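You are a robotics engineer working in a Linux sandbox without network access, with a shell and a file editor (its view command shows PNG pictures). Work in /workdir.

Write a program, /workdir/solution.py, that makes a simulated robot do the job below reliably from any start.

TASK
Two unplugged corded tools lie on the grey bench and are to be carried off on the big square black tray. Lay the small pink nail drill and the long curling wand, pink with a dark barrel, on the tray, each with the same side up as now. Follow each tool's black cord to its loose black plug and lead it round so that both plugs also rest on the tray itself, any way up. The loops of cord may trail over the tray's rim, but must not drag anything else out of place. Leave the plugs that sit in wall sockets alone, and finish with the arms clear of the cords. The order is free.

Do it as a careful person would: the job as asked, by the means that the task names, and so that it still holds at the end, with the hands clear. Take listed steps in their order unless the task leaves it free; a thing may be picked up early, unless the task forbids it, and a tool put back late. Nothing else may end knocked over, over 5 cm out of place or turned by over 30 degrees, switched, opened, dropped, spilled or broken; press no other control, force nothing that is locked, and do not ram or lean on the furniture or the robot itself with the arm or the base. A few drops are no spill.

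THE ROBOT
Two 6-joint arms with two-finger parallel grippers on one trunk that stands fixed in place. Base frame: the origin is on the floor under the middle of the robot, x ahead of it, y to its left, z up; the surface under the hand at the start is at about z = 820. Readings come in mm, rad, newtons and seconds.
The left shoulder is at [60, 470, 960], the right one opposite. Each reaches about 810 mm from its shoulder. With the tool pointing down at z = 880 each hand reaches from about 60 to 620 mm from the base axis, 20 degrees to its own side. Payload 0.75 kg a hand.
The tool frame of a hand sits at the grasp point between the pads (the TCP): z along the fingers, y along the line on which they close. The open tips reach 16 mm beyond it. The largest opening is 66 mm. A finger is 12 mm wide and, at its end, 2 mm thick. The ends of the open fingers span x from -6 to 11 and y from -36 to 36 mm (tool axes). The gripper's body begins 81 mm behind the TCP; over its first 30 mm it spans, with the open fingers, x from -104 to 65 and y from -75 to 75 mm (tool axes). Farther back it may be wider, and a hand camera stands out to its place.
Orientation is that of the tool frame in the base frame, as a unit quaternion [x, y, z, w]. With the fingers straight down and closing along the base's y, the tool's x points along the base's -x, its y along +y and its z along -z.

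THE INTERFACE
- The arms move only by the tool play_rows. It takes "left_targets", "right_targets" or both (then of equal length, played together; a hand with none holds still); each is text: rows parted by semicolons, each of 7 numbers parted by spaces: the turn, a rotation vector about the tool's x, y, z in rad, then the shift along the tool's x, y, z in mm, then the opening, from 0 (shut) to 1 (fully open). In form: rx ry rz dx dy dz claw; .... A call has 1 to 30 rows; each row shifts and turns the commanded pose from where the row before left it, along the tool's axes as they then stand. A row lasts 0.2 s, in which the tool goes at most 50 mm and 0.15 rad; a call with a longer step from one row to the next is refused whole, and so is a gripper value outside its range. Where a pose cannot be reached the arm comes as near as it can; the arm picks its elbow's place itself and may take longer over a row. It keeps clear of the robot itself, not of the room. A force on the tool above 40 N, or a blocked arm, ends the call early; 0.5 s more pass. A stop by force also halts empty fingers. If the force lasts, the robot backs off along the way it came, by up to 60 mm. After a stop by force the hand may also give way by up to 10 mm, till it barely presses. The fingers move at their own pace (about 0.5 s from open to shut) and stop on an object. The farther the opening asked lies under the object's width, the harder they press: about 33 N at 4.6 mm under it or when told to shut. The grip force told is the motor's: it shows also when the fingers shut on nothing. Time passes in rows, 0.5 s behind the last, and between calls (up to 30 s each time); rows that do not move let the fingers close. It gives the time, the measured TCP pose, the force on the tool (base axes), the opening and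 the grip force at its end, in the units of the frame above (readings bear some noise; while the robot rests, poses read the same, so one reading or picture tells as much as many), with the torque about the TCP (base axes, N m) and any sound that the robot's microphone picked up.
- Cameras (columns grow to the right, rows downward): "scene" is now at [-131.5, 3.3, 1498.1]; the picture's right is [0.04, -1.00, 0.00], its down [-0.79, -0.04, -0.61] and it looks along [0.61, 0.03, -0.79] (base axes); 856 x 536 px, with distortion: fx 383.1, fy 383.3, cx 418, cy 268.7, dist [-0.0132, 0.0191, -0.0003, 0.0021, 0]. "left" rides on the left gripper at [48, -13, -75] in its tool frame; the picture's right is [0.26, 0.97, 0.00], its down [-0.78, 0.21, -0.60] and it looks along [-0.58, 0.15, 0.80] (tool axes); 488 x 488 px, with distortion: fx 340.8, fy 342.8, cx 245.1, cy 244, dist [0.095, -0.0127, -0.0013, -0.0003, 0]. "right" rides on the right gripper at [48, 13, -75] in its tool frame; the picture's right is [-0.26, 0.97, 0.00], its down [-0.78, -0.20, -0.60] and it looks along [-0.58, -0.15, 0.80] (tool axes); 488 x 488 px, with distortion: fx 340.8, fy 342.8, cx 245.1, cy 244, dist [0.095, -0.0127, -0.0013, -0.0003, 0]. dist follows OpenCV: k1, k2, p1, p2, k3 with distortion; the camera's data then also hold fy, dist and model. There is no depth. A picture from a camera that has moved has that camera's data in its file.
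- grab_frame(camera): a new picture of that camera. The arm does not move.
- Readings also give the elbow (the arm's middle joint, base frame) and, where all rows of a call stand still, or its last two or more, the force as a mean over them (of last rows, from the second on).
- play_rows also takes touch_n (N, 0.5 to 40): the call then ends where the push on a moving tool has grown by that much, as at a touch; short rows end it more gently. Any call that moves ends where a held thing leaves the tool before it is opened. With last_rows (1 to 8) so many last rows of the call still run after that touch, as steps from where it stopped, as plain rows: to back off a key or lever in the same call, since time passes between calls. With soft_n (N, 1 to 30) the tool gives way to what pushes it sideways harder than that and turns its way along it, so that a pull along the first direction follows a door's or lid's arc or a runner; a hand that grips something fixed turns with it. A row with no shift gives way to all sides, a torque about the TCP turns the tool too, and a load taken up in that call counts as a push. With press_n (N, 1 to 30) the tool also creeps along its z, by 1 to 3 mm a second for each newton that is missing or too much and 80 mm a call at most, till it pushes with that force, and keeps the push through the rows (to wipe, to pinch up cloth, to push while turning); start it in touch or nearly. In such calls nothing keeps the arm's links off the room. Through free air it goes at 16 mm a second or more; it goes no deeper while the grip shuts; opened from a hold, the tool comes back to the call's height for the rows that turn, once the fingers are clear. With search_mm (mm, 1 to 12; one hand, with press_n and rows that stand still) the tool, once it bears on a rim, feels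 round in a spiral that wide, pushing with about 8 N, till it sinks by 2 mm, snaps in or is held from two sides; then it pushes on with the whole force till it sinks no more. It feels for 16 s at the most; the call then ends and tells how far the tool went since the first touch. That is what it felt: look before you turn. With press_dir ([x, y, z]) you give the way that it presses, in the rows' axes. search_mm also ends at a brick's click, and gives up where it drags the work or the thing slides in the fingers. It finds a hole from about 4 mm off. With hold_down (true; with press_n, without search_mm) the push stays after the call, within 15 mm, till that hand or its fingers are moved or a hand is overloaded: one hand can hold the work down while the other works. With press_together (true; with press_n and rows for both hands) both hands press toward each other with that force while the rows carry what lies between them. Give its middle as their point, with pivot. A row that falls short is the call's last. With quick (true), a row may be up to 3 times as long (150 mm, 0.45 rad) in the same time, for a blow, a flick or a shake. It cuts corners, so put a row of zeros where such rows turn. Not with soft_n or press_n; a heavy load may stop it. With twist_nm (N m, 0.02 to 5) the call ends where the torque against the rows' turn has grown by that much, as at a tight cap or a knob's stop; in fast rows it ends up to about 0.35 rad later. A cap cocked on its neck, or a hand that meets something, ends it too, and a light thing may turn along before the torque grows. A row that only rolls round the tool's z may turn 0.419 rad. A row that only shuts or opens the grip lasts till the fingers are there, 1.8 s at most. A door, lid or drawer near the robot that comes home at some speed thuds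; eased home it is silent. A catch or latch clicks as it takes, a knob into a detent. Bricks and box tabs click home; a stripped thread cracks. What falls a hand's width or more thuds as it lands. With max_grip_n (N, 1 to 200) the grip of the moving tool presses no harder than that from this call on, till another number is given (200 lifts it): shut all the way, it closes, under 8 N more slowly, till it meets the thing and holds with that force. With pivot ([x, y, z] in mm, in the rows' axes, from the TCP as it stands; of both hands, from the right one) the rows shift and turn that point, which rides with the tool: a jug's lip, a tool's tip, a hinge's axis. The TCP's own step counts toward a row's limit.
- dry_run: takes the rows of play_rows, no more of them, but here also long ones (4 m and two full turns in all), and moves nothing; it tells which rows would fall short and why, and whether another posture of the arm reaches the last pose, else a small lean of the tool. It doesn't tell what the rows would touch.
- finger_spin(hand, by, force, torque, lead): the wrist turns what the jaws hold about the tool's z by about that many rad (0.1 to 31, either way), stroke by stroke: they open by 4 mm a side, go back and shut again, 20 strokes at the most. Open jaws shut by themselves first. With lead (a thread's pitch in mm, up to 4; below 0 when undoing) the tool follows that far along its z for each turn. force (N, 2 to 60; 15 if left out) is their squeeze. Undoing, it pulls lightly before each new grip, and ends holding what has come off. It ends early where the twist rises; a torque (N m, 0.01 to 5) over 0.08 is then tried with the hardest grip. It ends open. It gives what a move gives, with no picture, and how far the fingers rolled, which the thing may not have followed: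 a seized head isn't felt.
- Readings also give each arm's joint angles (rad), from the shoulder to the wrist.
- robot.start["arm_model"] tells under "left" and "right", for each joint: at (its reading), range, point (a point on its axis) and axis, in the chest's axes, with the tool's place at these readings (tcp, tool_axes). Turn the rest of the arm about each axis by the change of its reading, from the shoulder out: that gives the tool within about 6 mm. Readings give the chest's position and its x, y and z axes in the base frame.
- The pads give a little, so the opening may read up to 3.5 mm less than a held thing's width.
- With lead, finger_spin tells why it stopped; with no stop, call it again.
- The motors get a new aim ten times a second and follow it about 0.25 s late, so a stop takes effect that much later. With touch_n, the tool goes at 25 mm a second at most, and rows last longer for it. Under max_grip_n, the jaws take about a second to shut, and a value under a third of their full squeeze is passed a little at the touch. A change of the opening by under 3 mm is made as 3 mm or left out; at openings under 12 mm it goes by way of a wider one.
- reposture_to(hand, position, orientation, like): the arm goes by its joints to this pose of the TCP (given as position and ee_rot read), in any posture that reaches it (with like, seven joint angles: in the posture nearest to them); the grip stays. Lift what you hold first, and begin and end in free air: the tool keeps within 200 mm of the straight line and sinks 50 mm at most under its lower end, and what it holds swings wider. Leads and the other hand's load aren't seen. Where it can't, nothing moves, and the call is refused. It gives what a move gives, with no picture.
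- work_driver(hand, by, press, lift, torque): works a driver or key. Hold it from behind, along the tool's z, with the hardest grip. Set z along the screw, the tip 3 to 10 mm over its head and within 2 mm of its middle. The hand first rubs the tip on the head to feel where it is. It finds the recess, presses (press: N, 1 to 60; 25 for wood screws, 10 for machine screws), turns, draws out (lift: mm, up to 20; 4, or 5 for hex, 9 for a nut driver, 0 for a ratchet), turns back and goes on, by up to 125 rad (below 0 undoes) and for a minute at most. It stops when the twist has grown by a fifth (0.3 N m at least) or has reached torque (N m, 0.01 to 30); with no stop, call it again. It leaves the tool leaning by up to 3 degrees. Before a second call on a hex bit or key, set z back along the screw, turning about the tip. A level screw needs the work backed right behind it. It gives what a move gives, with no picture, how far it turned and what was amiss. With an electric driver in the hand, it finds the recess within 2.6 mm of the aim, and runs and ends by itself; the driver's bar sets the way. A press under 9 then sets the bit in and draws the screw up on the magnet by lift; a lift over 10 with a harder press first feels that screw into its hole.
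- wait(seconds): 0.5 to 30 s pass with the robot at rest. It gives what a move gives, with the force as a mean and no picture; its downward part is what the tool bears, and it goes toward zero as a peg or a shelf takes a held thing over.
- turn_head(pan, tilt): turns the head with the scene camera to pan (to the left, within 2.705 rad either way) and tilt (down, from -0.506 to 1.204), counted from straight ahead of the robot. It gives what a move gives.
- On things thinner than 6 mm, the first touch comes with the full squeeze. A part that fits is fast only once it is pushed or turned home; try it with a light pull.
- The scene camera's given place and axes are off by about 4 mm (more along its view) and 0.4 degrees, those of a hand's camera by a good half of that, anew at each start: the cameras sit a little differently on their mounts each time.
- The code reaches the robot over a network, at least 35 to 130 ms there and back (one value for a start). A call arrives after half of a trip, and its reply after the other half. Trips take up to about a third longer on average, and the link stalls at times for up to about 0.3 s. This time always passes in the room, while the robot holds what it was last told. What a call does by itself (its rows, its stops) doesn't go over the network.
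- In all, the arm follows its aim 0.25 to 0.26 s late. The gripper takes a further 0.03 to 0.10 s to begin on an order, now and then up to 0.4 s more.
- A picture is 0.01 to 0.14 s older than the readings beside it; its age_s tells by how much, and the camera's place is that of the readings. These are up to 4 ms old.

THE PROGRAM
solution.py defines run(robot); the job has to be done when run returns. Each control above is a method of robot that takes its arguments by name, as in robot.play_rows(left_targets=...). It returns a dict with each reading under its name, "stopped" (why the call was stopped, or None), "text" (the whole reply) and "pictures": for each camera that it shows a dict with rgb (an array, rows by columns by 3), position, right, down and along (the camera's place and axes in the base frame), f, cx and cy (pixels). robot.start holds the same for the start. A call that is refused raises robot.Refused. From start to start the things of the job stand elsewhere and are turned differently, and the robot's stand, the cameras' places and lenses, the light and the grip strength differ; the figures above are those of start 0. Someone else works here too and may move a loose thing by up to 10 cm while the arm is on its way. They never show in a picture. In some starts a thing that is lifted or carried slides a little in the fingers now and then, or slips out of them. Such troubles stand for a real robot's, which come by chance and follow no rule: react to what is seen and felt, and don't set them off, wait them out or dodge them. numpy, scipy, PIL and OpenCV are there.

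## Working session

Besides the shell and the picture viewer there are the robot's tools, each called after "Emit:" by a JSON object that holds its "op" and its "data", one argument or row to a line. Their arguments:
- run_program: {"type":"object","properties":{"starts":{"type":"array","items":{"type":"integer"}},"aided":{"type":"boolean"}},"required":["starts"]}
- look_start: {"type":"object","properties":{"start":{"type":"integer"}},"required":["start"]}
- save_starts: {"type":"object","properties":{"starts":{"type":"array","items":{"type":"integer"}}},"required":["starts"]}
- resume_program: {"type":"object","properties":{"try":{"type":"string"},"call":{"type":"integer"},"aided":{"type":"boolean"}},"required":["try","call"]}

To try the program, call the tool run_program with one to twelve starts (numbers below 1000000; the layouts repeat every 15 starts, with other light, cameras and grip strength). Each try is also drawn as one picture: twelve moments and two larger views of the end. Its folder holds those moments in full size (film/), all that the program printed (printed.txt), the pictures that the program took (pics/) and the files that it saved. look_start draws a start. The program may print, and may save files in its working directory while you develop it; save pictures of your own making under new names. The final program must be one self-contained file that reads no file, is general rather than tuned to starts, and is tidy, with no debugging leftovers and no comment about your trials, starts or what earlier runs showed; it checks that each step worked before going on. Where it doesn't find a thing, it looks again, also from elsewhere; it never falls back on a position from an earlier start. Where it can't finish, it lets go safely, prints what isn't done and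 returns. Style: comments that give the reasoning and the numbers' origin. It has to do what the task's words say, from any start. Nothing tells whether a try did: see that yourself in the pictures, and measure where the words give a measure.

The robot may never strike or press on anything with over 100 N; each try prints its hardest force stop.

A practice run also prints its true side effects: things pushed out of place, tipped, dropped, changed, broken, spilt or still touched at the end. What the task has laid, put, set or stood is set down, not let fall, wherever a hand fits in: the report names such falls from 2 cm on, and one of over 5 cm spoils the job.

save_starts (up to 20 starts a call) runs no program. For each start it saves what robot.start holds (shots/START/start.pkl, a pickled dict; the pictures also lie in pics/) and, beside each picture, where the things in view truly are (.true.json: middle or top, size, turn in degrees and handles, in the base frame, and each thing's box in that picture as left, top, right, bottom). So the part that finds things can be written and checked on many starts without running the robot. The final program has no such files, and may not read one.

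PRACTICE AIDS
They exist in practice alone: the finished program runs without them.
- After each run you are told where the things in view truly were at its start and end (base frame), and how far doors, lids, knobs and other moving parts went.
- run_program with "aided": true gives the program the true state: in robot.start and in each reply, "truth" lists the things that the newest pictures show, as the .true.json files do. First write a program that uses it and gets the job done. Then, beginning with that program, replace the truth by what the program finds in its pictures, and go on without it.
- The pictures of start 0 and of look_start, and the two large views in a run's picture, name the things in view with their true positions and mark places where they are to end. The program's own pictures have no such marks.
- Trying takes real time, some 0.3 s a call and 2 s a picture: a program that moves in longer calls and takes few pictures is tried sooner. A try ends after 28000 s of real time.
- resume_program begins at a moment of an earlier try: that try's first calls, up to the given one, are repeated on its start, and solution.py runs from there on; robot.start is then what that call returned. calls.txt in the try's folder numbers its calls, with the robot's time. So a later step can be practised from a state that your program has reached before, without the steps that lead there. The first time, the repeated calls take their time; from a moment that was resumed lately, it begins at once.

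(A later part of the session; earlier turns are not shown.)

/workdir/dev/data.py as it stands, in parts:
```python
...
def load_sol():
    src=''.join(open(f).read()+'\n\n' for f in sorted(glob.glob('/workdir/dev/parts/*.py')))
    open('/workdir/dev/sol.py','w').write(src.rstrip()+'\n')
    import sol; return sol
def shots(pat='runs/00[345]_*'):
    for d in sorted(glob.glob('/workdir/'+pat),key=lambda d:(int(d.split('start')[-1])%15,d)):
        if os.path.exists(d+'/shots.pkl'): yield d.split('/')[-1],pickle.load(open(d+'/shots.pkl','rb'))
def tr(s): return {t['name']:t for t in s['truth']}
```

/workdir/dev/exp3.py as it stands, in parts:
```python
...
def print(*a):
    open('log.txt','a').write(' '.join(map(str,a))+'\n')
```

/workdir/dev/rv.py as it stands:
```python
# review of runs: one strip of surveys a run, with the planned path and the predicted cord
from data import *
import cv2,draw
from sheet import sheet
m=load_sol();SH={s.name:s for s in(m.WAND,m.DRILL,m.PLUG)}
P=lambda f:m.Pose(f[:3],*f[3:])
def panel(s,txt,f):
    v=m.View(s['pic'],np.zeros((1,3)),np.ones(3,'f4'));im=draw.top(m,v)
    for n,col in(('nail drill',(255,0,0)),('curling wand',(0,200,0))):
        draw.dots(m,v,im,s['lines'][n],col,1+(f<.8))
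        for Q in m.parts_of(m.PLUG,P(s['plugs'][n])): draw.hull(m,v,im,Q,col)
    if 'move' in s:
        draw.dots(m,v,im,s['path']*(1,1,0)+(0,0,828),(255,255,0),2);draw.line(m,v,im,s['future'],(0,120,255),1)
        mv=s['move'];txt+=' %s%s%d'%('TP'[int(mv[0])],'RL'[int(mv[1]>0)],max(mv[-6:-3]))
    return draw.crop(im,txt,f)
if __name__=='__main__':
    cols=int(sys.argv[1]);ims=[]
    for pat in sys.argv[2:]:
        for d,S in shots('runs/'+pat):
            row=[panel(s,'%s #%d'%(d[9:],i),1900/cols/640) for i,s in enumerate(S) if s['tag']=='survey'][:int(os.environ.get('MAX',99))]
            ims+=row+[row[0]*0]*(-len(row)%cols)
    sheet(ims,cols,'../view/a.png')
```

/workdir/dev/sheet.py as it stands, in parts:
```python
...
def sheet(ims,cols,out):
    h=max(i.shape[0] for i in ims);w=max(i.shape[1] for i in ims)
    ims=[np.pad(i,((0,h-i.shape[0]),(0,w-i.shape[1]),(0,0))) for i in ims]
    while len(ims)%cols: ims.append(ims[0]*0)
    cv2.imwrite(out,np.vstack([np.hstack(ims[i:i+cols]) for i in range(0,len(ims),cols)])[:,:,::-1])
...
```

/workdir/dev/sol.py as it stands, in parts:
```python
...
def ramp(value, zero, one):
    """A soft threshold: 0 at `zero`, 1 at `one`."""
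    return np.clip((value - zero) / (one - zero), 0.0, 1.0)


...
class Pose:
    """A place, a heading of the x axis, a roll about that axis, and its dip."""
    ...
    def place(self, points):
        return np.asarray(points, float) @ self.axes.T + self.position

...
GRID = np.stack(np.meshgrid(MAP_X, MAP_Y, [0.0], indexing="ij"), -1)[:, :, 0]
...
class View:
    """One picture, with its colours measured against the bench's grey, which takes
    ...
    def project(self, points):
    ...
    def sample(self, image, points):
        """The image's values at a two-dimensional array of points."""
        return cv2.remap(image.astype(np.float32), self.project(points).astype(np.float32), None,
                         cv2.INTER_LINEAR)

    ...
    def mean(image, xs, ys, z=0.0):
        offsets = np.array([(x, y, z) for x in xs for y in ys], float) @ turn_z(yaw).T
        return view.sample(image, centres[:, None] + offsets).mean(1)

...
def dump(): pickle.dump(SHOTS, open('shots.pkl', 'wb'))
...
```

```bash
cd /workdir/dev && cat parts/75_plan.py
```

```text
# ---------------------------------------------------------------- planning
# Costs are rough risks: about 1 for any move at all, 10 for a sure failure.

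# A move is a row of numbers: which end of the cord (0 tool, 1 plug) and which arm; whether
# the hand is turned by half a turn, whether the thing turns the long way round, and whether
# it is first led round the scale; the fingers' lean along the thing, and across it at the
# start and at the goal; the goal; the heights over the start, midway and over the goal; the
# midway point's shift and extra turn.
(END, SIDE, FLIP, LONG_WAY, LED_ROUND, PITCH, ROLL, GOAL_ROLL, GOAL_X, GOAL_Y, GOAL_YAW,
 LIFT, VIA_Z, DESCENT, VIA_X, VIA_Y, VIA_YAW) = range(17)
MUTATION = np.array([[0, 0, 0, 0, 0, .05, .02, .02, 5, 5, .05, 20, 25, 10, 25, 25, .15],
                     [0, 0, 0, 0, 0, .08, .04, .06, 12, 12, .25, 35, 40, 25, 40, 40, .3]])
CLEARANCE = 62.0    # lifts a thing's underside over the tallest of the others, 45 mm
HOVER = np.array([25.0, 0.0, -100.0])   # from here, in its own axes, the hand has a thing in full view
ANY_CORNER, STAGING = (0, 1, 2, 3), None
HOPELESS = 60.0     # no plan that costs as much is tried
BASE_EDGE = 200.0   # a loop that comes nearer than this touches the robot's base


def hand_paths(bench, shape, positions, yaws, moves, spacing=None, count=None):
    """The TCP's positions and axes along each move of things that lie at these poses."""
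    m = moves.T
    spin = wrap(m[GOAL_YAW] - yaws)
    spin = spin - 2 * np.pi * np.sign(spin) * m[LONG_WAY]
    goal = np.stack([m[GOAL_X], m[GOAL_Y], np.zeros_like(spin)], -1)
    # A thing that is held rolled lands on one foot, some 20 mm from its middle.
    goal[:, 2] = (np.where(outside(bench.survey.tray, TRAY_SIZE, goal) < 0, TRAY_FLOOR, BENCH_Z)
                  + shape.rest + 20 * np.abs(m[GOAL_ROLL]))
    start, goal = positions + turn_z(yaws) @ shape.grasp, goal + turn_z(yaws + spin) @ shape.grasp
    ends = np.stack([np.c_[start, yaws, m[ROLL]], np.c_[goal, yaws + spin, m[GOAL_ROLL]]], 1)
    corners = np.array([[1, 0], [1, 0], [0.5, 0.5], [0, 1], [0, 1]]) @ ends
    corners[:, 1:4, 2] += moves[:, [LIFT, VIA_Z, DESCENT]]
    corners[:, 2, [0, 1, 3]] += moves[:, [VIA_X, VIA_Y, VIA_YAW]]
    if m[LED_ROUND].all():
        corners = corners[:, [0, 1] + [1] * len(bench.way_round) + [2, 3, 4]]
        corners[:, 2:-3, :3] = bench.way_round
    legs = np.diff(corners, axis=1)
    spans = length(legs * (1, 1, 1, 110, 110)) + 1e-6
    count = count or int(spans.sum(1).max() / spacing) + 2
    run = np.outer(spans.sum(1), np.linspace(0, 1, count))[..., None] - (np.cumsum(spans, 1) - spans)[:, None]
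    path = corners[:, :1] + np.clip(run / spans[:, None], 0, 1) @ legs
    held = turn(np.outer(m[PITCH], (0, 1, 0))) @ turn_z(np.pi * m[FLIP]) @ DOWN
    axes = turn_z(path[..., 3]) @ turn(path[..., 4:] * (1, 0, 0)) @ held[:, None]
    return path[..., :3], within_reach(m[SIDE][:, None], path[..., :3], axes)


def hand_path(bench, shape, pose, move):
    """Like hand_paths(), for one move, in steps that the arm can follow."""
    positions, axes = hand_paths(bench, shape, pose.position[None], np.array([pose.yaw]), move[None], spacing=15)
    return positions[0], axes[0]


def crossings(cords):
    """Whether each cord, given by points every half link, crosses itself, and how much higher
    the stretch nearer the plug is there. No loop is shorter than four links."""
    count, rows = cords.shape[1], np.arange(len(cords))
    apart = length(cords[:, :, None, :2] - cords[:, None, :, :2]) + 1e3 * np.tri(count, k=7)
    first, second = np.divmod(apart.reshape(len(cords), -1).argmin(1), count)
    return apart[rows, first, second] < 20, cords[rows, second, 2] - cords[rows, first, 2]


class Futures(Cords):
    """Cords, each with the poses of its two ends and the moves that led there."""

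    FIELDS = Cords.FIELDS + ("places", "yaws", "moves", "cost")

    def __init__(self, shape, poses, points):
        super().__init__(shape, poses[0], points)
        self.places = np.array([[pose.position for pose in poses]])
        self.yaws = np.array([[pose.yaw for pose in poses]])
        self.moves, self.cost = np.zeros((1, 0, 17)), np.zeros(1)

    def feelers(self):
        """Points every half link along the cords; the last is at the plug's underside."""
        nodes = self.nodes()
        points = np.repeat(nodes, 2, 1)[:, :-1]
        points[:, 1::2] = (nodes[:, 1:] + nodes[:, :-1]) / 2
        points[:, -1, 2] -= self.radii[-1] - CORD_RADIUS
        return points


class History:
    """What the robot remembers of one cord."""

    def __init__(self):
        self.first_rest = None  # the shape in which it first lay
        self.plan = ()          # what is left of the last plan
        self.last_end = None    # the end that was moved last
        self.detours = 0        # moves that brought nothing onto the tray
        self.misses = 0         # grasps in a row that came to nothing
        self.pinned = False     # whether the other tool has come to lie on it
        self.propped = False    # whether its tool was felt to land on something
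        self.touch_ups = 2      # moves that may yet be spent on its loop or on freeing it


class Planner:
    """Searches for up to three moves that bring one tool and its plug onto the tray."""

    def __init__(self, survey, shape, history, rng, wand=None):
        """`wand` is where the wand is going to lie, if the drill goes first."""
        self.shapes, self.tray, self.wand = (shape, PLUG), survey.tray, wand
        self.bench, self.front_edge = Bench(survey, shape), survey.front_edge
        self.history, self.rng = history, rng
        self.goes_first = not all(survey.on_tray(other_tool(shape)))
        self.done = np.array(survey.on_tray(shape))
        poses = survey.tools[shape], survey.plugs[shape]
        self.now = now = Futures(shape, poses, self.bench.cord)
        if history.first_rest is None:
            history.first_rest = now.rest
        now.rest = np.float32(turn(MEMORY * turn_between(now.rest, history.first_rest)) @ now.rest)
        for _ in range(3):
            now.settle(self.bench.ground, pull=np.float32(30))
        now.stuck = now.nodes()[..., :2]

    def random_moves(self, end, count, corners):
        """Moves onto the tray, with the thing pointing toward one of these corners; or, for
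        STAGING, to some other place on the bench."""
        rng, moves = self.rng, np.zeros((count, 17))
        shape, m = self.shapes[end], moves.T

        def sometimes(share, values):
            return values * (rng.random(values.shape[-1]) < share)

        m[END], m[SIDE], m[FLIP] = end, rng.choice([-1, 1], count), rng.choice(2, count)
        m[LONG_WAY], m[GOAL_YAW] = rng.random(count) < 0.12, rng.uniform(-np.pi, np.pi, count)
        m[PITCH] = rng.normal(0, 0.3 - 0.1 * end, count)
        for column in (ROLL, GOAL_ROLL):
            m[column] = sometimes(0.3, rng.uniform(-0.26, 0.26, count))
        m[[LIFT, VIA_Z]] = CLEARANCE + sometimes(0.4 + 0.4 * end, rng.uniform(0, 160 + 140 * end, (2, count)))
        m[[VIA_X, VIA_Y, VIA_YAW]] = sometimes(0.6, rng.normal(0, (80, 80, 0.4), (count, 3)).T)
        goals = self.tray.place(rng.uniform(-110, 110, (count, 3)))
        if corners is STAGING:
            goals = (self.now.places[0, end] * 2 + self.tray.position) / 3 + rng.normal(0, 120, (count, 3))
        else:
            diagonals = self.tray.yaw + (rng.choice(corners, count) + 0.5) * np.pi / 2
            m[GOAL_YAW] = diagonals + m[GOAL_YAW] / 4
            if shape is WAND:   # it only fits along a diagonal; its middle is 80 mm up its axis
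                m[GOAL_YAW] = rng.normal(diagonals, 0.08)
                goals = (self.tray.position - along(m[GOAL_YAW]) * rng.normal(80, 10, (count, 1))
                         + rng.normal(0, 7, (count, 3)))
        moves[:, [GOAL_X, GOAL_Y]] = goals[:, :2]
        # Some go high above a point of the cord first, which lifts it off what it lies round.
        over = rng.random(count) < 0.15 + 0.15 * end
        via = self.now.nodes()[0, rng.integers(LINKS, size=count)] - (self.now.places[0, end] + goals) / 2
        via += np.c_[rng.normal(0, 60, (count, 2)), rng.uniform(120 + 60 * end, 300 + 300 * end, count)]
        moves[np.ix_(over, [VIA_X, VIA_Y, VIA_Z])] = via[over]
        m[DESCENT] = CLEARANCE + sometimes(0.5, rng.random(count) * (m[VIA_Z] - CLEARANCE))
        return moves

    def goal_cost(self, futures, end, moves):
        """Is there room for the thing, and for the fingers beside it, where it is to go?"""
        shape, goals, yaws = self.shapes[end], moves[:, [GOAL_X, GOAL_Y, END]] * (1, 1, 0), moves[:, GOAL_YAW]
        discs = discs_at(shape, goals, yaws)
        margin = tray_margin(self.tray, shape, discs)
        cost = np.where(margin > 0, 5 * ramp(margin, 18 + 14 * end, 0) ** 2, np.inf)
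        free = ((self.bench.room[cell_of(discs)] - discs[..., 2]).min(-1) > 12)
        cost[free] = 0.0
        cost += (0.8 + 2.5 * self.history.detours) * (free | self.done[end])
        fingers = [shape.grasp * (1, 0, 0) + (0, side * (shape.size[1] / 2 + 6), 9) for side in (-1, 1)]
        bulk = np.hstack([discs, fingers @ turn_z(yaws).swapaxes(1, 2) + goals[:, None]])
        partner = discs_at(self.shapes[1 - end], futures.places[:, 1 - end], futures.yaws[:, 1 - end])
        room = np.minimum(gaps(bulk, partner), gaps(bulk, self.bench.others)).min(1)
        if self.wand is not None:
            room = np.minimum(room, gaps(bulk, discs_at(WAND, self.wand.position, self.wand.yaw)).min(1) - 6)
        on_cord = ramp(gaps(discs, self.bench.other_cord).min(1), 12, -4)
        return cost + np.where(room > -4, 5 * ramp(room, 20, -4) ** 2, np.inf) + 2.5 * on_cord

    def dodges(self, move):
        """Shifts of a tool's goal to either side, as far as room and reach allow, should its
        plug be dragged under it. The first is away from where that lies now."""
        shifts, moves = self.rng.uniform(-45, 45, (1000, 3)) * (1, 1, 0), np.tile(move, (1000, 1))
        now = self.now.take(np.zeros(1000, int))
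        moves[:, [GOAL_X, GOAL_Y]] += shifts[:, :2]
        cost = 2 * self.goal_cost(now, 0, moves) + self.hand_cost(now, 0, moves, 2)
        across = along(move[GOAL_YAW] + np.pi / 2)
        toward_plug = across * np.sign((self.now.places[0, 1, :2] - move[[GOAL_X, GOAL_Y]]) @ across[:2])
        return [shifts[np.argmin(cost + shifts @ way)] for way in (toward_plug, -toward_plug)]

    def hand_cost(self, futures, end, moves, count):
        """Can the arm make the move, with a sound grasp and without touching anything?"""
        shape, yaws = self.shapes[end], futures.yaws[:, end]
        positions, axes = hand_paths(self.bench, shape, futures.places[:, end], yaws, moves, count=count)
        turned = axes @ axes[:, :1].swapaxes(-1, -2)
        lean, roll = np.arccos(-axes[:, [0, -1], 2, 2].clip(-1, 1)), np.abs(axes[:, [0, -1], 2, 1])
        askew = length((turned[:, -1] @ along(yaws)[..., None])[..., 0] - along(moves[:, GOAL_YAW]))
        cost = strain(moves[:, SIDE, None], positions, axes) + (0.8 * lean ** 2 + 8 * ramp(lean, 0.7, 1.0)).sum(1)
        # Leaning to reach far, the hand turns its load. A tool has to land nearly level, or it
        # tips over, and heading as planned; a plug may land any way up.
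        limits = {DRILL: (0.26, 0.1), WAND: (0.2, 0.04), PLUG: (0.6, 0.6)}[shape]
        cost += ((roll / limits[0]) ** 2).sum(1) * 0.7 + (askew / limits[1]) ** 2
        if count == 2:
            return cost
        hovers = positions[:, [0, -1]] + axes[:, [0, -1]] @ HOVER
        hands = (np.hstack([positions, hovers])[:, :, None]
                 + HAND_POINTS @ np.hstack([axes, axes[:, [0, -1]]]).swapaxes(-1, -2))
        underside = (shape.discs * (1, 1, 0) - shape.rest * UP - shape.grasp) @ turn_z(yaws).swapaxes(1, 2)
        load = positions[:, :, None] + underside[:, None] @ turned.swapaxes(-1, -2)
        aloft = positions[..., 2] > positions[:, [0, -1], 2].max(1, keepdims=True) + CLEARANCE - 8
        cost += self.bench.bumping(hands, 10) + self.bench.bumping(load + ~aloft[..., None, None] * 1e3 * UP, 18)
        # Should it slip, it had better fall onto the bare bench.
        cost += 3 * ramp(positions[..., 0] - self.front_edge, 70, 0).mean(1)
        cost += 30 * self.bench.drag[cell_of(positions)].mean(1)
        return cost

    def advance(self, futures, end, moves):
        """Play these moves on the model, in place, and add what they cost."""
        shape, bench, f = self.shapes[end], self.bench, futures
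        f.cost = f.cost + 1 + self.goal_cost(f, end, moves) + self.hand_cost(f, end, moves, 14)
        last_end = f.moves[0, -1, END] if f.moves.size else self.history.last_end
        f.moves = np.hstack([f.moves, moves[:, None]])
        steps = 56 if moves[0, LED_ROUND] else 28 + 8 * end
        positions, axes = hand_paths(bench, shape, f.places[:, end], f.yaws[:, end], moves, count=steps)
        f.cost += ((0.002 if end else 0.008) * (positions[..., 2].max(1) - positions[:, 0, 2] - CLEARANCE)
                   + 0.0005 * length(np.diff(positions, axis=1)).sum(1))      # low and short is safest
        turned = axes @ axes[:, :1].swapaxes(-1, -2)
        point, frame = (f.nodes()[:, -1], f.frames[:, -1]) if end else (f.root, f.root_axes)
        points = np.float32(positions + (turned @ (point - positions[:, 0])[:, None, :, None])[..., 0])
        frames = np.float32(turned @ frame[:, None])
        tool = discs_at(self.shapes[0], f.places[:, 0], f.yaws[:, 0])
        before, plug_before = f.feelers(), f.nodes()[:, -1]
        hanging = before[..., 0].min(1) < self.front_edge - 20
        if not end:     # only the plug can be lifted high enough to take a loop off the scale
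            f.cost += 8 * bench.lasso(before)
        # The model's cord passes through itself and its tool. In truth, what was moved last
        # lies on top, and is hoisted by what lies under it.
        trapped, hoist = crossings(before)[0] & (end != last_end), 0.0
        if end != last_end:
            f.cost += (8 if last_end == 0 else 4) * ramp(gaps(as_discs(before[:, 4:]), tool).min(1), 0, -8)
        for k in range(1, steps):
            if not end:
                f.root, f.root_axes = points[:, k], frames[:, k]
            f.settle(bench.ground, (points[:, k], frames[:, k]) if end else None)
            after = f.feelers()
            f.cost += bench.rubbing(before, after)
            f.cost += bench.nearing(before, after)
            if end:     # the cord must not sweep its own tool along
                low = ramp(after[:, 4::2, 2] - BENCH_Z, 45, 25) * (gaps(as_discs(after[:, 4::2]), tool[:, ::2]) < 8)
                f.cost += 0.02 * (low * length(after - before)[:, 4::2]).max(1)
            f.cost += 0.1 * ramp(after[..., 0].min(1), BASE_EDGE, BASE_EDGE - 100) * (k > 16)
            f.cost += 0.2 * ramp(length(f.moments()[:, 1:]).max(1), 9e4, 2e5) + ramp(f.tension[:, 8], 900, 3000)
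            f.cost += 2 * ramp(f.shove, 400, 2400)      # 1 N is some 1400 mm of cord
            if trapped.any():
                crossed, higher = crossings(after)
                trapped &= crossed
                hoist = np.maximum(hoist, trapped * (higher if end else -higher))
            before = after
        f.cost += 8 * ramp(hoist, 10, 50)
        f.cost += self.release_cost(f, end)
        for _ in range(3):
            f.settle(bench.ground)
        f.cost += bench.rubbing(before, f.feelers())
        if not end:
            f.places[:, 0, :2], f.yaws[:, 0] = moves[:, [GOAL_X, GOAL_Y]], moves[:, GOAL_YAW]
            # Near the bench's edge, a plug that is dragged may fall. The model has no loops
            # that hang over that edge; they pull on the plug far sooner.
            dragged = ramp(length(f.nodes()[:, -1] - plug_before), 10, 100)
            plug, tool = discs_at(PLUG, f.nodes()[:, -1], f.yaws[:, 1]), discs_at(shape, f.places[:, 0], f.yaws[:, 0])
            f.cost += 6 * dragged ** 0.5 * ramp(gaps(plug, tool).min(1), 60, 0)     # or slide under its tool
            if shape is DRILL:      # it has no stand, so a cord under it tilts it
                f.cost += 2.5 * ramp(gaps(as_discs(f.feelers()[:, 4:]), tool).min(1), 15, -5)
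            f.cost += dragged + 8 * ramp(plug_before[:, 0] - self.front_edge, 200, 40) * np.maximum(dragged, hanging)
        f.places[:, 1, :2] += (f.nodes()[:, -1] - plug_before)[:, :2]
        f.yaws[:, 1] = heading(f.frames[:, -1, :, 0])
        f.cost += self.resting_cost(f)
        return f

    def release_cost(self, futures, end):
        """Will the strained cord roll or turn its tool, or fling its plug, once that is let go?
        The limits are the model's figures at which the real cords begin to."""
        moments = futures.moments()
        roll, _, yaw = np.abs(moments[:, :1] @ futures.root_axes)[:, 0].T / (2 if self.shapes[0] is WAND else 1)
        cost = 3 * ramp(roll, 8e3, 3e4) ** 2
        cost += 2 * ramp(yaw, 2e4, 1e5) ** 2
        # A cord that has to climb over a neighbour within its first 140 mm levers its tool up.
        climbs = ramp(gaps(as_discs(futures.feelers()[:, :4]), self.bench.others), 15, -10)
        cost += (climbs * (4, 3.5, 2.5, 1)).max(1)
        cost += 2 * ramp(length(moments[:, -1]), 2e4, 1e5) * end
        cost += (futures.energy() / 5e4) ** 2
        return cost

    def resting_cost(self, futures):
        """What is amiss with the way in which cord and plug lie after a move."""
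        feelers, plug = futures.feelers(), futures.places[:, 1]
        tool = discs_at(self.shapes[0], futures.places[:, 0], futures.yaws[:, 0])
        cord = as_discs(feelers)
        return (4.0 * self.bench.lasso(feelers)
                + 1.0 * ramp(gaps(cord[:, 4:], tool).min(1), 10, -5)
                + 1.5 * ramp(length((feelers[:, :-6] - plug[:, None])[..., :2]).min(1), 50, 25)
                + (2.0 if self.goes_first else 0.7) * ramp(gaps(cord, self.bench.others).min(1), 25, 0)
                + 0.5 * ramp(gaps(cord, self.bench.other_cord).min(1), 25, 5)
                + 4.0 * ramp(plug[:, 0] - min(self.front_edge + 30, self.now.places[0, 1, 0] - 5), 0, -25))

    def final_cost(self, futures):
        """What is amiss if this is how the pair is left."""
        nodes = np.hstack([futures.places[:, :1], futures.nodes()])
        nearest = nodes[:, 1:, 0].min(1) - BASE_EDGE
        cost = 4 * ramp(nearest, 75, 0) ** 2 + 3 * ramp(nearest, 0, -100)
        cost += 3 * ramp(nodes[..., 2].max(1) - BENCH_Z, 80, 250)   # a high arch may yet fall over
        inside = ramp(outside(self.tray, TRAY_SIZE, nodes), 10, -20)
        cost += 0.05 * inside.sum(1)
        if self.goes_first:     # the wand parts the tray: its own plug goes right, the drill left
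            origin, yaw = ((self.wand.position[None], np.array([self.wand.yaw])) if self.wand is not None
                           else (futures.places[:, 0], futures.yaws[:, 0]))
            left = along(yaw + np.pi / 2) * np.sign(np.cos(yaw))[:, None]
            offset = ((nodes - origin[:, None]) * left[:, None]).sum(-1)
            trespass = inside * (ramp(offset, 10, 50) if self.shapes[0] is WAND else ramp(offset, 50, 10))
            cost += 0.5 * trespass.sum(1) + 2.5 * trespass[:, [0, -1]].sum(1)
        return cost

    def missing(self, futures):
        """For each future and each end of the cord, how surely it is not yet on the tray."""
        off = np.stack([ramp(tray_margin(self.tray, shape, discs_at(shape, futures.places[:, end],
                                                                    futures.yaws[:, end])), 6, -12)
                        for end, shape in enumerate(self.shapes)], 1)
        moved = (futures.moves[..., END, None] == (0, 1)).any(1)
        unchanged = length(futures.places - self.now.places) < 8
        return np.where(moved, off, np.where(self.done, off * ~unchanged, 1.0))

    def total(self, futures):
        return futures.cost + self.final_cost(futures) + 8 * self.missing(futures).sum(1)

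    def promise(self, futures):
        """Like total(), for plans that are still to be continued."""
        return futures.cost + 0.3 * self.final_cost(futures) + 2 * self.missing(futures).sum(1)

    def branch(self, parents, end, corners, count):
        """So many futures one move on, sifted by the cheap tests first; or None."""
        moves = self.random_moves(end, 120 * count, corners)
        moves[:, LED_ROUND] = end and parents is self.now and self.bench.lasso(parents.feelers())[0] > 0.3
        index = self.rng.integers(len(parents.cost), size=len(moves))
        cost = 0.6 * self.rng.gumbel(size=len(moves))       # keeps the choice varied
        tests = ((self.goal_cost, 30), (lambda *a: self.hand_cost(*a, 2), 4), (lambda *a: self.hand_cost(*a, 14), 1))
        for test, keep in tests:
            for part in np.array_split(np.arange(len(moves)), len(moves) // 2000 + 1):     # saves memory
                poses = SimpleNamespace(places=parents.places[index[part]], yaws=parents.yaws[index[part]])
                cost[part] += test(poses, end, moves[part])
            best = np.argsort(cost)[:min(keep * count, (cost < 20).sum())]
            cost, moves, index = cost[best], moves[best], index[best]
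            if not len(best):
                return None
        return self.advance(parents.take(index), end, moves)

    def replay(self, plans):
        """Play whole plans, all with the same order of ends, each on a slightly different cord."""
        futures = self.now.take(np.zeros(len(plans), int))
        futures.stiffness *= np.float32(self.rng.lognormal(0, 0.3, len(plans)))
        futures.friction *= np.float32(self.rng.lognormal(0, 0.3, futures.friction.shape))
        futures.rest = np.float32(turn(self.rng.normal(0, 0.04, (len(plans), LINKS, 3))) @ futures.rest)
        for moves in plans.swapaxes(0, 1):
            self.advance(futures, int(moves[0, END]), moves)
        return futures

    def judge(self, plans, measure, repeats):
        """The least cost, as a mean over so many cords, and the eight best plans in order."""
        costs = np.nan_to_num(measure(self.replay(np.repeat(plans, repeats, 0))), nan=HOPELESS)
        costs = np.minimum(costs, HOPELESS).reshape(-1, repeats).mean(1)
        return costs.min(), plans[np.argsort(costs)[:8]]

    def breed(self, plans, measure):
        """Mix and vary good plans once, and judge the outcome."""
        rng, ends = self.rng, plans[0, :, END].astype(int)
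        varied, mates = plans[rng.integers(len(plans), size=(2, 64))]
        alike = ((varied == mates)[..., :PITCH].all(-1)
                 & (np.abs(varied - mates)[..., GOAL_YAW] < 0.7) & (rng.random(varied.shape[:2]) < 0.5))
        varied[alike] = (varied[alike] + mates[alike]) / 2
        varied += (rng.normal(size=varied.shape) * MUTATION[ends] * rng.lognormal(0, 0.5, (64, len(ends), 1))
                   * (rng.random(varied.shape) < 0.35))
        varied[..., LIFT:DESCENT + 1] = np.maximum(varied[..., LIFT:DESCENT + 1], CLEARANCE)
        plans = np.vstack([plans, self.judge(varied, measure, 1)[1]])
        return self.judge(plans, measure, 3)

    def step_off(self):
        """The best single move of the tool to some place that is off the other cord."""
        def measure(futures):
            tool = discs_at(self.shapes[0], futures.places[:, 0], futures.yaws[:, 0])
            return self.promise(futures) + 12 * ramp(gaps(tool, self.bench.other_cord).min(1), 25, 0)

        options = [(HOPELESS, [()])]
        for futures in filter(None, (self.branch(self.now, 0, corners, 150) for corners in (ANY_CORNER, STAGING))):
            options.append(self.breed(futures.moves[np.argsort(measure(futures))[:8]], measure))
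        return min(options, key=lambda option: option[0])[1][0]

    def explore(self, effort):
        """A beam search. For each promising order of ends: (cost, the best plans)."""
        found, level, bound = [], [self.now], HOPELESS
        for _ in range(3):
            children = []
            for parents in level:
                order = parents.moves[0, :, END].tolist()
                lacking = self.missing(parents).min(0) > 0.9
                # Each way of laying the tool gets a beam of its own, or the easiest would crowd out the rest.
                kinds = [(0, [corner]) for corner in ANY_CORNER] if lacking[0] else [(0, ANY_CORNER)]
                for end, corners in kinds + [(1, ANY_CORNER), (0, STAGING), (1, STAGING)]:
                    staging = corners is STAGING
                    left = lacking[1 - end] + int(staging)
                    if (len(order) + 1 + left > 3 or parents.cost.min() + 1.8 * (1 + left) > bound
                            or staging and (end in order or not lacking[end])):
                        continue
                    wide = lacking[end] and corners in (ANY_CORNER, STAGING)
                    futures = self.branch(parents, end, corners, effort * (110 if wide else 50))
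                    if futures is None:
                        continue
                    measure = self.promise if left else self.total
                    ranking = futures.moves[np.argsort(measure(futures))]
                    cost, plans = self.judge(ranking[:12], measure, 2)
                    if not left:
                        found.append((cost, plans))
                        bound = min(bound, cost)
                    elif not order:     # a first move that is hard to get right is worth refining
                        better = plans
                        for _ in range(4 * (effort - 1)):
                            better = self.breed(better, measure)[1]
                        plans = np.vstack([plans, better])
                    if staging:         # only the next move shows which place is a good one
                        plans = np.vstack([plans, ranking[:min(80, (measure(futures) < cost + 2).sum())]])
                    children.append(self.replay(plans))
            level = sorted(children, key=lambda f: ((self.missing(f).min(0) > 0.9).sum(), f.cost.min()))
        return found

    def search(self):
        """(cost, moves) of the best plan found; no moves if the pair is best left as it is.
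        The riskier the best plan so far, the longer the search goes on."""
        def ranked(entries):
            return sorted(entries, key=lambda entry: entry[0])

        best = (self.total(self.now)[0] if self.done.all() else HOPELESS, [()])
        kept = [(0.0, self.history.plan[None])] if len(self.history.plan) else []
        for effort in (1, 2, 3):
            herds = kept + ranked(self.explore(effort))[:3]
            for size in np.repeat((4, 3, 2, 1, 1), (effort + 2) // 2):
                herds = ranked(self.breed(plans, self.total) for _, plans in herds[:size])
                herds = [herd for herd in herds if herd[0] < 1.3 * herds[0][0]]
            kept = ranked(self.judge(plans, self.total, 10) for _, plans in herds)[:1]
            best = ranked([best] + kept)[0]
            note("  attempt", [(round(float(c), 1), p[0, :, END].astype(int).tolist()) for c, p in kept])  #DEV
            if best[0] < 2.5 * (~self.done).sum() + 2 * effort:
                break
        return best[0], best[1][0]
```

```bash
cd /workdir/dev && cat parts/99_dev.py; cat ends.py; cat ev.py; ls /workdir; ls /workdir/*/ | head -5; tail -n +13 /tmp/o33.txt
```

```text
#DEV-BEGIN
import pickle
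LOG = []
SHOTS = []
def note(*a):
    np.set_printoptions(precision=2, suppress=True, linewidth=200)
    LOG.append(' '.join('%.2f' % x if isinstance(x, (float, np.floating)) else str(x) for x in a))
    if SAVE: open('log.txt', 'a').write(LOG[-1] + '\n')
SAVE = False
def dump(): pickle.dump(SHOTS, open('shots.pkl', 'wb'))
def flat(p): return np.r_[p.position, p.yaw, p.roll, p.dip]
def shot(robot, cam):
    r = robot.grab_frame(camera=cam)
    SHOTS.append(dict(tag='', cam=cam, pic=r['pictures'][cam], truth=r.get('truth')))
    dump()
    return r['pictures'][cam]
def keep_survey(job):
    s = job.survey
    if s.shot is not SHOTS[-1]: SHOTS.append(dict(s.shot))
    note('doubts', list(s.doubts.values()), [(c[:2], *np.round(flat(p)[[0, 1, 3]] * (1, 1, 57.3)).astype(int).tolist()) for c, p in s.clips.items()])
    SHOTS[-1].update(tag='survey', expected={k.name: v for k, v in job.expected.items()}, sighted={k.name: flat(v) for k, v in job.sighted.items()}, missed=list(job.missed),
        tools={k.name: flat(v) for k, v in s.tools.items()}, plugs={k.name: flat(v) for k, v in s.plugs.items()}, lines={k.name: v for k, v in s.lines.items()}, tray=flat(s.tray))
    note('SURVEY', len(SHOTS) - 1, *[(k.name[:4], int(s.on_tray(k)[0]), int(s.on_tray(k)[1]), int(s.lines[k][:, 0].min())) for k in s.tools]); dump()
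def keep_close(shape, expected, pose, match, grey):
    SHOTS[-1].update(tag='close', shape=shape.name, expected=flat(expected), pose=flat(pose), match=match, grey=grey)
    note('close', len(SHOTS) - 1, shape.name, (pose.position - expected.position).round(1), wrap(pose.yaw - expected.yaw), pose.roll, 'match', match); dump()
def keep_plan(planner, move):
    e = int(move[END]); f = planner.now.take([0])
    p = hand_paths(planner.bench, planner.shapes[e], f.places[:, e], f.yaws[:, e], move[None], count=20)[0][0]
    planner.advance(f, e, move[None])
    [s for s in SHOTS if s['tag'] == 'survey'][-1].update(move=move, tool=planner.shapes[0].name, path=p, future=np.vstack([f.root, f.nodes()[0]]), wand=None if planner.wand is None else flat(planner.wand)); dump()
#DEV-END
from data import *
import cv2
from sheet import sheet
from rv import m,P
ims=[]
for pat in sys.argv[1:]:
  for d,S in shots('runs/'+pat):
    s=[s for s in S if s['cam']=='scene'][-1];v=m.View(s['pic'],np.zeros((1,3)),np.ones(3,'f4'));c=np.array(tr(s)['serving tray']['centre']) if s.get('truth') else s['tray'][:3]
    u,w=v.project(c).astype(int);r=int(s['pic']['f']*.34);im=(255*(s['pic']['rgb']/255)**.7).astype('u1')[max(w-r*3//4,0):w+r*3//4,u-r:u+r]
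    im=cv2.resize(im,(632,474),interpolation=cv2.INTER_CUBIC);cv2.putText(im,d[9:],(2,18),0,.7,(255,0,0),2);ims.append(im)
if os.environ.get('X'): ims.append(cv2.resize(next(shots('runs/016_start128'))[1][0]['pic']['rgb'][130:430,220:620],(632,474),interpolation=cv2.INTER_CUBIC))
sheet(ims,3,'../view/a.png')
# truth-based summary of aided runs
from data import *
import re
def rot(a): a=np.radians(a);return np.array([[np.cos(a),-np.sin(a)],[np.sin(a),np.cos(a)]])
for pat in sys.argv[1:]:
  for d,S in shots('runs/'+pat):
    V=[s for s in S if s['tag']=='survey'];log=open('/workdir/runs/%s/log.txt'%d).read()
    out='%s moves %d nograsp %d stop %d |'%(d[9:],log.count('tray shift'),log.count('NO GRASP'),log.count('STOP'))
    if not V or not V[0]['truth']: print(out);continue
    A,B=max([s['truth'] for s in S[:3]],key=len),V[-1]['truth'];T=tr(V[-1]);t=T['serving tray']
    for n,k in(('curling wand','W'),('nail drill','D'),('curling wand plug','wp'),('nail drill plug','dp')):
        if n not in T: out+=' %s ?'%k;continue
        x=T[n];c=(np.array(x['centre'][:2])-t['centre'][:2])@rot(t['yaw'])
        out+=' %s m%d z%d t%d f%d;'%(k,145-abs(c).max(),x['centre'][2],x.get('tilt',0),x['foot_top_z'][0])
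    A=[x for s in S for x in s['truth']];mx=[x for x in A if x['name']=='colour mixer switch'][0]['centre'];o=np.round((np.array(mx[:2])-(604,43))/50)*50
    home={'sectioning clip':[(480,445,-93),(508,445,-91),(480,555,-92),(508,555,-85)],'colour scale':[(590,-475,-90)]};t0=tr(V[0])['serving tray'];home['serving tray']=[(*(t0['centre'][:2]-o),t0['yaw'])]
    for y in B:
        if y['name'] in home:
            x=min(home[y['name']],key=lambda x:np.linalg.norm(x[:2]+o-y['centre'][:2]))
            dd=np.linalg.norm(x[:2]+o-y['centre'][:2]);da=(y['yaw']-x[2]+180)%360-180
            if dd>8 or abs(da)>5 or y.get('tilt',0)>10: out+=' [%s %dmm %d° t%d]'%(y['name'].split()[1],dd,da,y.get('tilt',0))
    print(out)
dev
pics
runs
shots
solution.py
start0
view
/workdir/dev/:
A.npy
R.pkl
base0.py
build.py
```

```bash
kill -- -$(cat /tmp/bash_jobs.1000/3c53405f6ac1/pid); cd /workdir/dev && cat data.py | head -40; cat sheet.py; ls /workdir/runs | wc -l; python ends.py '027*'
```

```text
import pickle,glob,numpy as np,os,sys,types
def load_sol():
    src=''.join(open(f).read()+'\n\n' for f in sorted(glob.glob('/workdir/dev/parts/*.py')))
    open('/workdir/dev/sol.py','w').write(src.rstrip()+'\n')
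    import sol; return sol
def shots(pat='runs/00[345]_*'):
    for d in sorted(glob.glob('/workdir/'+pat),key=lambda d:(int(d.split('start')[-1])%15,d)):
        if os.path.exists(d+'/shots.pkl'): yield d.split('/')[-1],pickle.load(open(d+'/shots.pkl','rb'))
def tr(s): return {t['name']:t for t in s['truth']}
import pickle,cv2,numpy as np,sys
def sheet(ims,cols,out):
    h=max(i.shape[0] for i in ims);w=max(i.shape[1] for i in ims)
    ims=[np.pad(i,((0,h-i.shape[0]),(0,w-i.shape[1]),(0,0))) for i in ims]
    while len(ims)%cols: ims.append(ims[0]*0)
    cv2.imwrite(out,np.vstack([np.hstack(ims[i:i+cols]) for i in range(0,len(ims),cols)])[:,:,::-1])
if __name__=='__main__':
    S=pickle.load(open(sys.argv[1],'rb'))
    for side in('left','right'):
        sheet([s['pic']['rgb'] for s in S if s['cam']==side],4,f'view/{side}.png')
    sheet([cv2.resize(s['pic']['rgb'],None,fx=2,fy=2,interpolation=cv2.INTER_CUBIC) for s in S if s['cam']=='scene'][:1],1,'view/scene.png')
86
```

View /workdir/view/a.png

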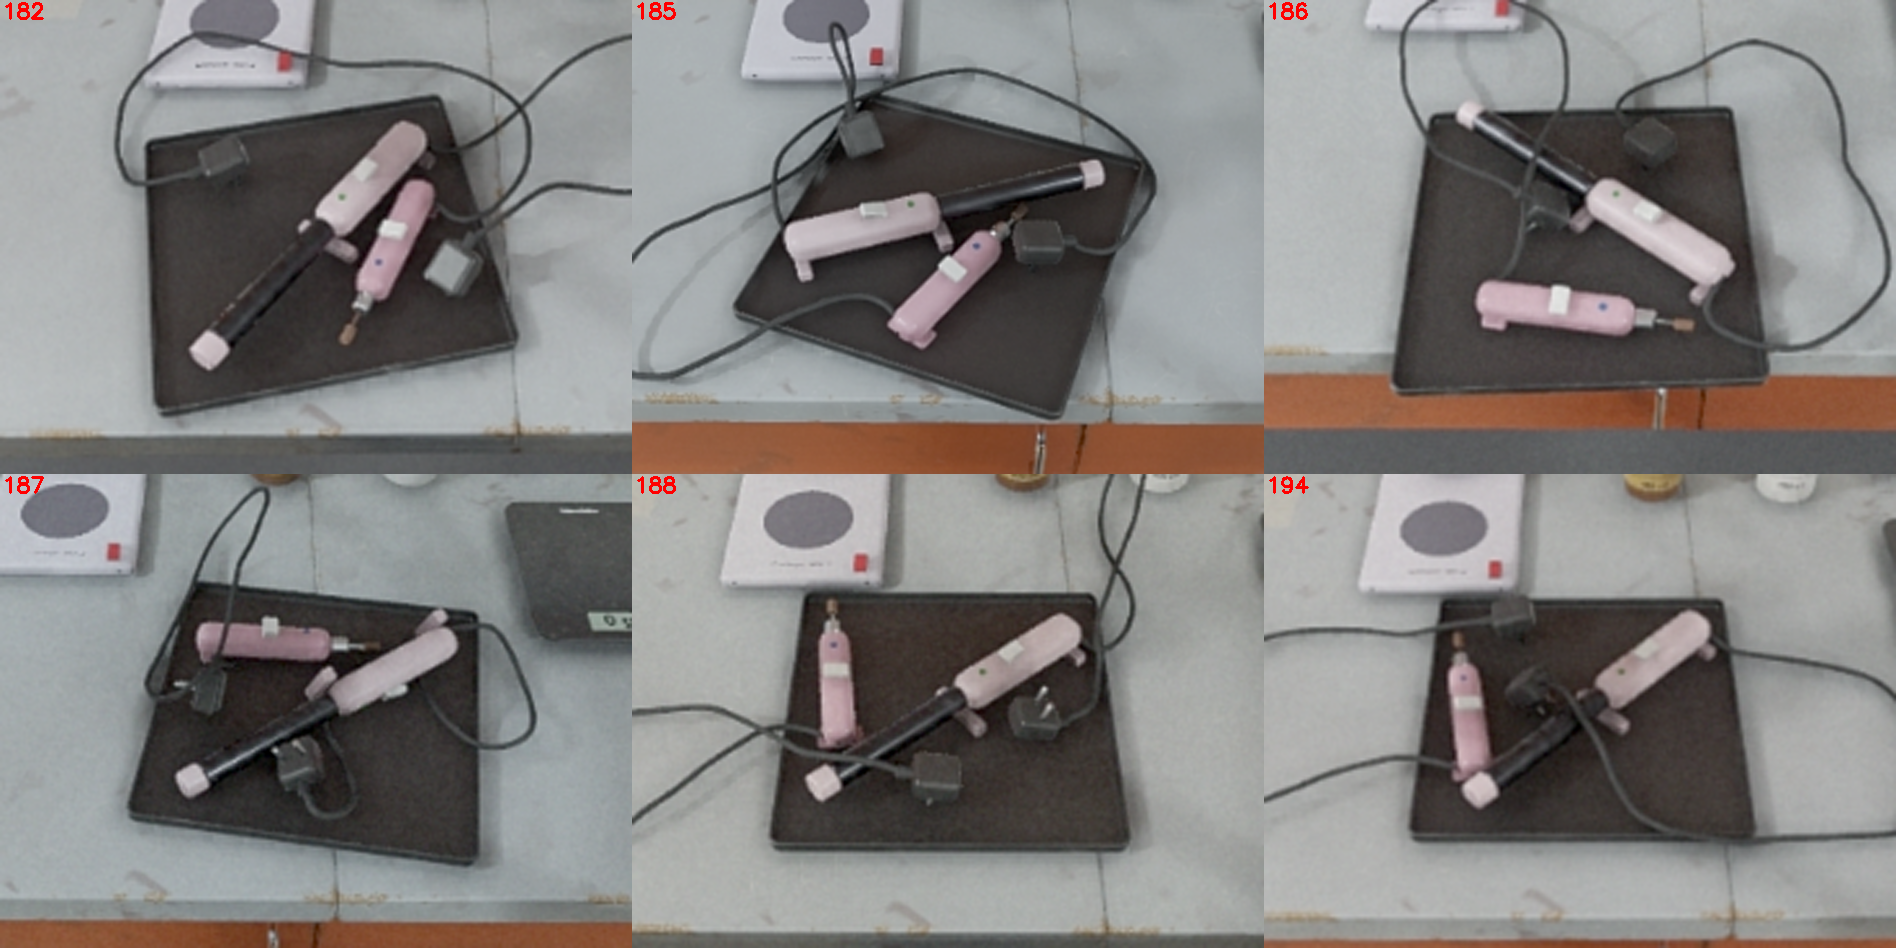

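```bash
cd /workdir/dev && cat > t34.py <<'E'
from data import *
import cv2
from sheet import sheet
m=load_sol()
out=[]
middle = (m.GRID[..., 0] > 260) & (m.GRID[..., 0] < 700) & (np.abs(m.GRID[..., 1]) < 540)
pts=m.GRID[middle][::13] + m.BENCH_Z * m.UP
for d,S in shots('runs/0[12]*'):
    for i,s in enumerate(S):
        if s['tag']!='survey' or 'tools' not in s: continue
        v=m.View(s['pic'],pts)
        for sh in (m.WAND,m.DRILL):
            p=s['tools'][sh.name];P=m.Pose(p[:3],p[3])
            u,w=v.project(P.position).astype(int);r=60
            u0,w0=max(u-r,0),max(w-r,0)
            pic=dict(s['pic']);pic['rgb']=pic['rgb'][w0:w+r,u0:u+r].copy();pic['cx']-=u0;pic['cy']-=w0
            t=tr(s).get(sh.name) if s.get('truth') else None
            out.append(dict(d=d,i=i,name=sh.name,p=p,pic=pic,grey=v.grey,tilt=None if t is None else t.get('tilt',0),tray=s['tray']))
            if t is not None and len(out)<5: print([x for x in s['truth'] if sh.name in x['name']])
pickle.dump(out,open('crops.pkl','wb'));print(len(out))
E
time python t34.py
```

```text
[{'name': 'curling wand', 'centre': [479.0, -266.0, 841.0], 'size': [60.0, 300.0, 42.0], 'yaw': -89.0, 'tilt': 0, 'foot_top_z': [820.0, 862.0]}, {'name': 'curling wand plug', 'centre': [330.0, -431.0, 841.0], 'size': [36.0, 40.0, 43.0], 'yaw': -161.0, 'tilt': 1, 'foot_top_z': [820.0, 863.0]}, {'name': 'curling wand cord', 'centre': [546.0, -421.0, 839.0], 'corners': [[629.0, -265.0, 845.0], [327.0, -363.0, 841.0], [568.0, -556.0, 841.0], [670.0, -496.0, 842.0]], 'top_z': 853.0}]
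[{'name': 'nail drill', 'centre': [411.0, 229.0, 834.0], 'size': [147.0, 40.0, 28.0], 'yaw': 179.0, 'tilt': 0, 'foot_top_z': [820.0, 848.0]}, {'name': 'nail drill plug', 'centre': [457.0, 355.0, 843.0], 'size': [36.0, 40.0, 43.0], 'yaw': 157.0, 'tilt': 27, 'foot_top_z': [812.0, 874.0]}, {'name': 'nail drill cord', 'centre': [334.0, 294.0, 834.0], 'corners': [[470.0, 452.0, 847.0], [310.0, 435.0, 826.0], [229.0, 161.0, 828.0], [424.0, 158.0, 834.0]], 'top_z': 851.0}]
420
real	0m6.001s
user	0m4.462s
sys	0m0.578s
```

```bash
cd /workdir/dev && cat > t35.py <<'E'
from data import *
import cv2
from sheet import sheet
m=load_sol()
C=pickle.load(open('crops.pkl','rb'))
xs=np.arange(-70,71,1.);an=np.radians(np.arange(-90,91,3.))
ims=[]
for sh in (m.WAND,m.DRILL):
  for r in (sh.size[2]/2,sh.size[2]/2+3,sh.size[2]/2+6):
    acc=[];
    pts=np.stack(np.broadcast_arrays(xs[None],r*np.sin(an)[:,None],r*np.cos(an)[:,None]),-1)
    for c in C:
        if c['name']!=sh.name or c['tilt'] not in(0,1,2): continue
        v=m.View(c['pic'],np.zeros((1,3)),c['grey']);P=m.Pose(c['p'][:3],c['p'][3])
        acc.append([v.sample(im,P.place(pts)) for im in (v.light,v.red,v.blue)])
    a=np.mean(acc,0);print(sh.name,len(acc),r);np.set_printoptions(precision=2,suppress=True,linewidth=220)
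    print(xs[50:125:4]);print(a[:,30,50:125:4])
    for k,(lo,hi) in enumerate(((.6,1.3),(0,.3))):
        ims.append(cv2.resize(np.dstack([(m.ramp(a[k],lo,hi)*255).astype('u1')]*3),None,fx=3,fy=2))
sheet(ims,4,'../view/a.png')
print(sorted([(c['tilt'],c['d'],c['i'],c['name'][0]) for c in C if c['tilt'] and c['tilt']>12]))
E
python t35.py
```

```text
curling wand 121 17.0
[-20. -16. -12.  -8.  -4.   0.   4.   8.  12.  16.  20.  24.  28.  32.  36.  40.  44.  48.  52.]
[[ 1.07  1.06  1.04  1.02  1.04  1.13  1.16  1.17  1.18  1.18  1.12  0.96  0.98  1.    1.01  0.98  0.74  0.65  0.92]
 [ 0.15  0.15  0.15  0.14  0.11  0.08  0.05  0.04  0.04  0.04  0.06  0.09  0.13  0.14  0.14  0.1   0.02  0.01  0.07]
 [ 0.02  0.02  0.02  0.01  0.   -0.01 -0.02 -0.03 -0.03 -0.03 -0.02 -0.01  0.01  0.01  0.01 -0.03 -0.09 -0.1  -0.05]]
curling wand 121 20.0
[-20. -16. -12.  -8.  -4.   0.   4.   8.  12.  16.  20.  24.  28.  32.  36.  40.  44.  48.  52.]
[[ 1.07  1.06  1.04  1.02  1.    1.09  1.16  1.17  1.17  1.17  1.16  1.03  0.96  0.99  1.    0.97  0.87  0.8   0.87]
 [ 0.15  0.15  0.15  0.14  0.12  0.09  0.05  0.04  0.04  0.04  0.05  0.08  0.12  0.14  0.14  0.11  0.06  0.03  0.07]
 [ 0.02  0.02  0.02  0.01  0.01 -0.01 -0.02 -0.03 -0.03 -0.03 -0.02 -0.01  0.    0.01  0.01 -0.02 -0.06 -0.08 -0.05]]
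curling wand 121 23.0
[-20. -16. -12.  -8.  -4.   0.   4.   8.  12.  16.  20.  24.  28.  32.  36.  40.  44.  48.  52.]
[[ 1.07  1.06  1.04  1.02  1.    1.05  1.15  1.17  1.17  1.18  1.16  1.1   0.99  0.97  0.99  0.97  0.97  0.96  0.92]
 [ 0.15  0.15  0.15  0.14  0.13  0.1   0.07  0.05  0.04  0.04  0.06  0.08  0.11  0.13  0.13  0.12  0.1   0.08  0.08]
 [ 0.01  0.01  0.01  0.01  0.01 -0.01 -0.02 -0.03 -0.03 -0.03 -0.02 -0.01 -0.    0.01  0.   -0.01 -0.03 -0.05 -0.04]]
nail drill 121 14.0
[-20. -16. -12.  -8.  -4.   0.   4.   8.  12.  16.  20.  24.  28.  32.  36.  40.  44.  48.  52.]
[[ 1.07  1.06  1.02  0.96  0.99  1.16  1.3   1.27  1.2   1.05  1.01  1.03  1.05  1.05  0.94  0.65  0.92  1.06  1.06]
 [ 0.26  0.26  0.25  0.23  0.17  0.09  0.05  0.05  0.1   0.18  0.24  0.26  0.26  0.24  0.18  0.12  0.18  0.23  0.24]
 [ 0.07  0.06  0.06  0.05  0.03 -0.   -0.02 -0.02  0.    0.03  0.06  0.06  0.07  0.08  0.11  0.14  0.11  0.08  0.06]]
nail drill 121 17.0
[-20. -16. -12.  -8.  -4.   0.   4.   8.  12.  16.  20.  24.  28.  32.  36.  40.  44.  48.  52.]
[[ 1.07  1.05  1.    0.94  1.    1.24  1.3   1.3   1.21  1.    1.01  1.03  1.04  1.05  0.89  0.79  0.96  1.04  1.04]
 [ 0.25  0.25  0.25  0.22  0.15  0.07  0.04  0.05  0.11  0.19  0.24  0.25  0.25  0.23  0.17  0.14  0.18  0.22  0.22]
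 [ 0.06  0.06  0.06  0.05  0.02 -0.01 -0.02 -0.02  0.    0.04  0.06  0.06  0.07  0.08  0.11  0.13  0.1   0.07  0.05]]
nail drill 121 20.0
[-20. -16. -12.  -8.  -4.   0.   4.   8.  12.  16.  20.  24.  28.  32.  36.  40.  44.  48.  52.]
[[ 1.05  1.03  0.98  0.94  1.05  1.27  1.3   1.3   1.15  0.99  0.99  1.01  1.02  1.01  0.92  0.97  0.98  0.99  0.98]
 [ 0.23  0.23  0.22  0.2   0.13  0.07  0.04  0.06  0.11  0.18  0.22  0.23  0.23  0.21  0.17  0.16  0.18  0.19  0.18]
 [ 0.06  0.06  0.05  0.04  0.01 -0.01 -0.02 -0.02  0.01  0.04  0.05  0.06  0.06  0.07  0.09  0.1   0.08  0.06  0.04]]
[(14, '023_start172', 14, 'n'), (20, '016_start129', 18, 'n'), (21, '016_start129', 14, 'n'), (27, '022_start172', 18, 'c'), (28, '022_start172', 10, 'c'), (28, '022_start172', 14, 'c')]
```

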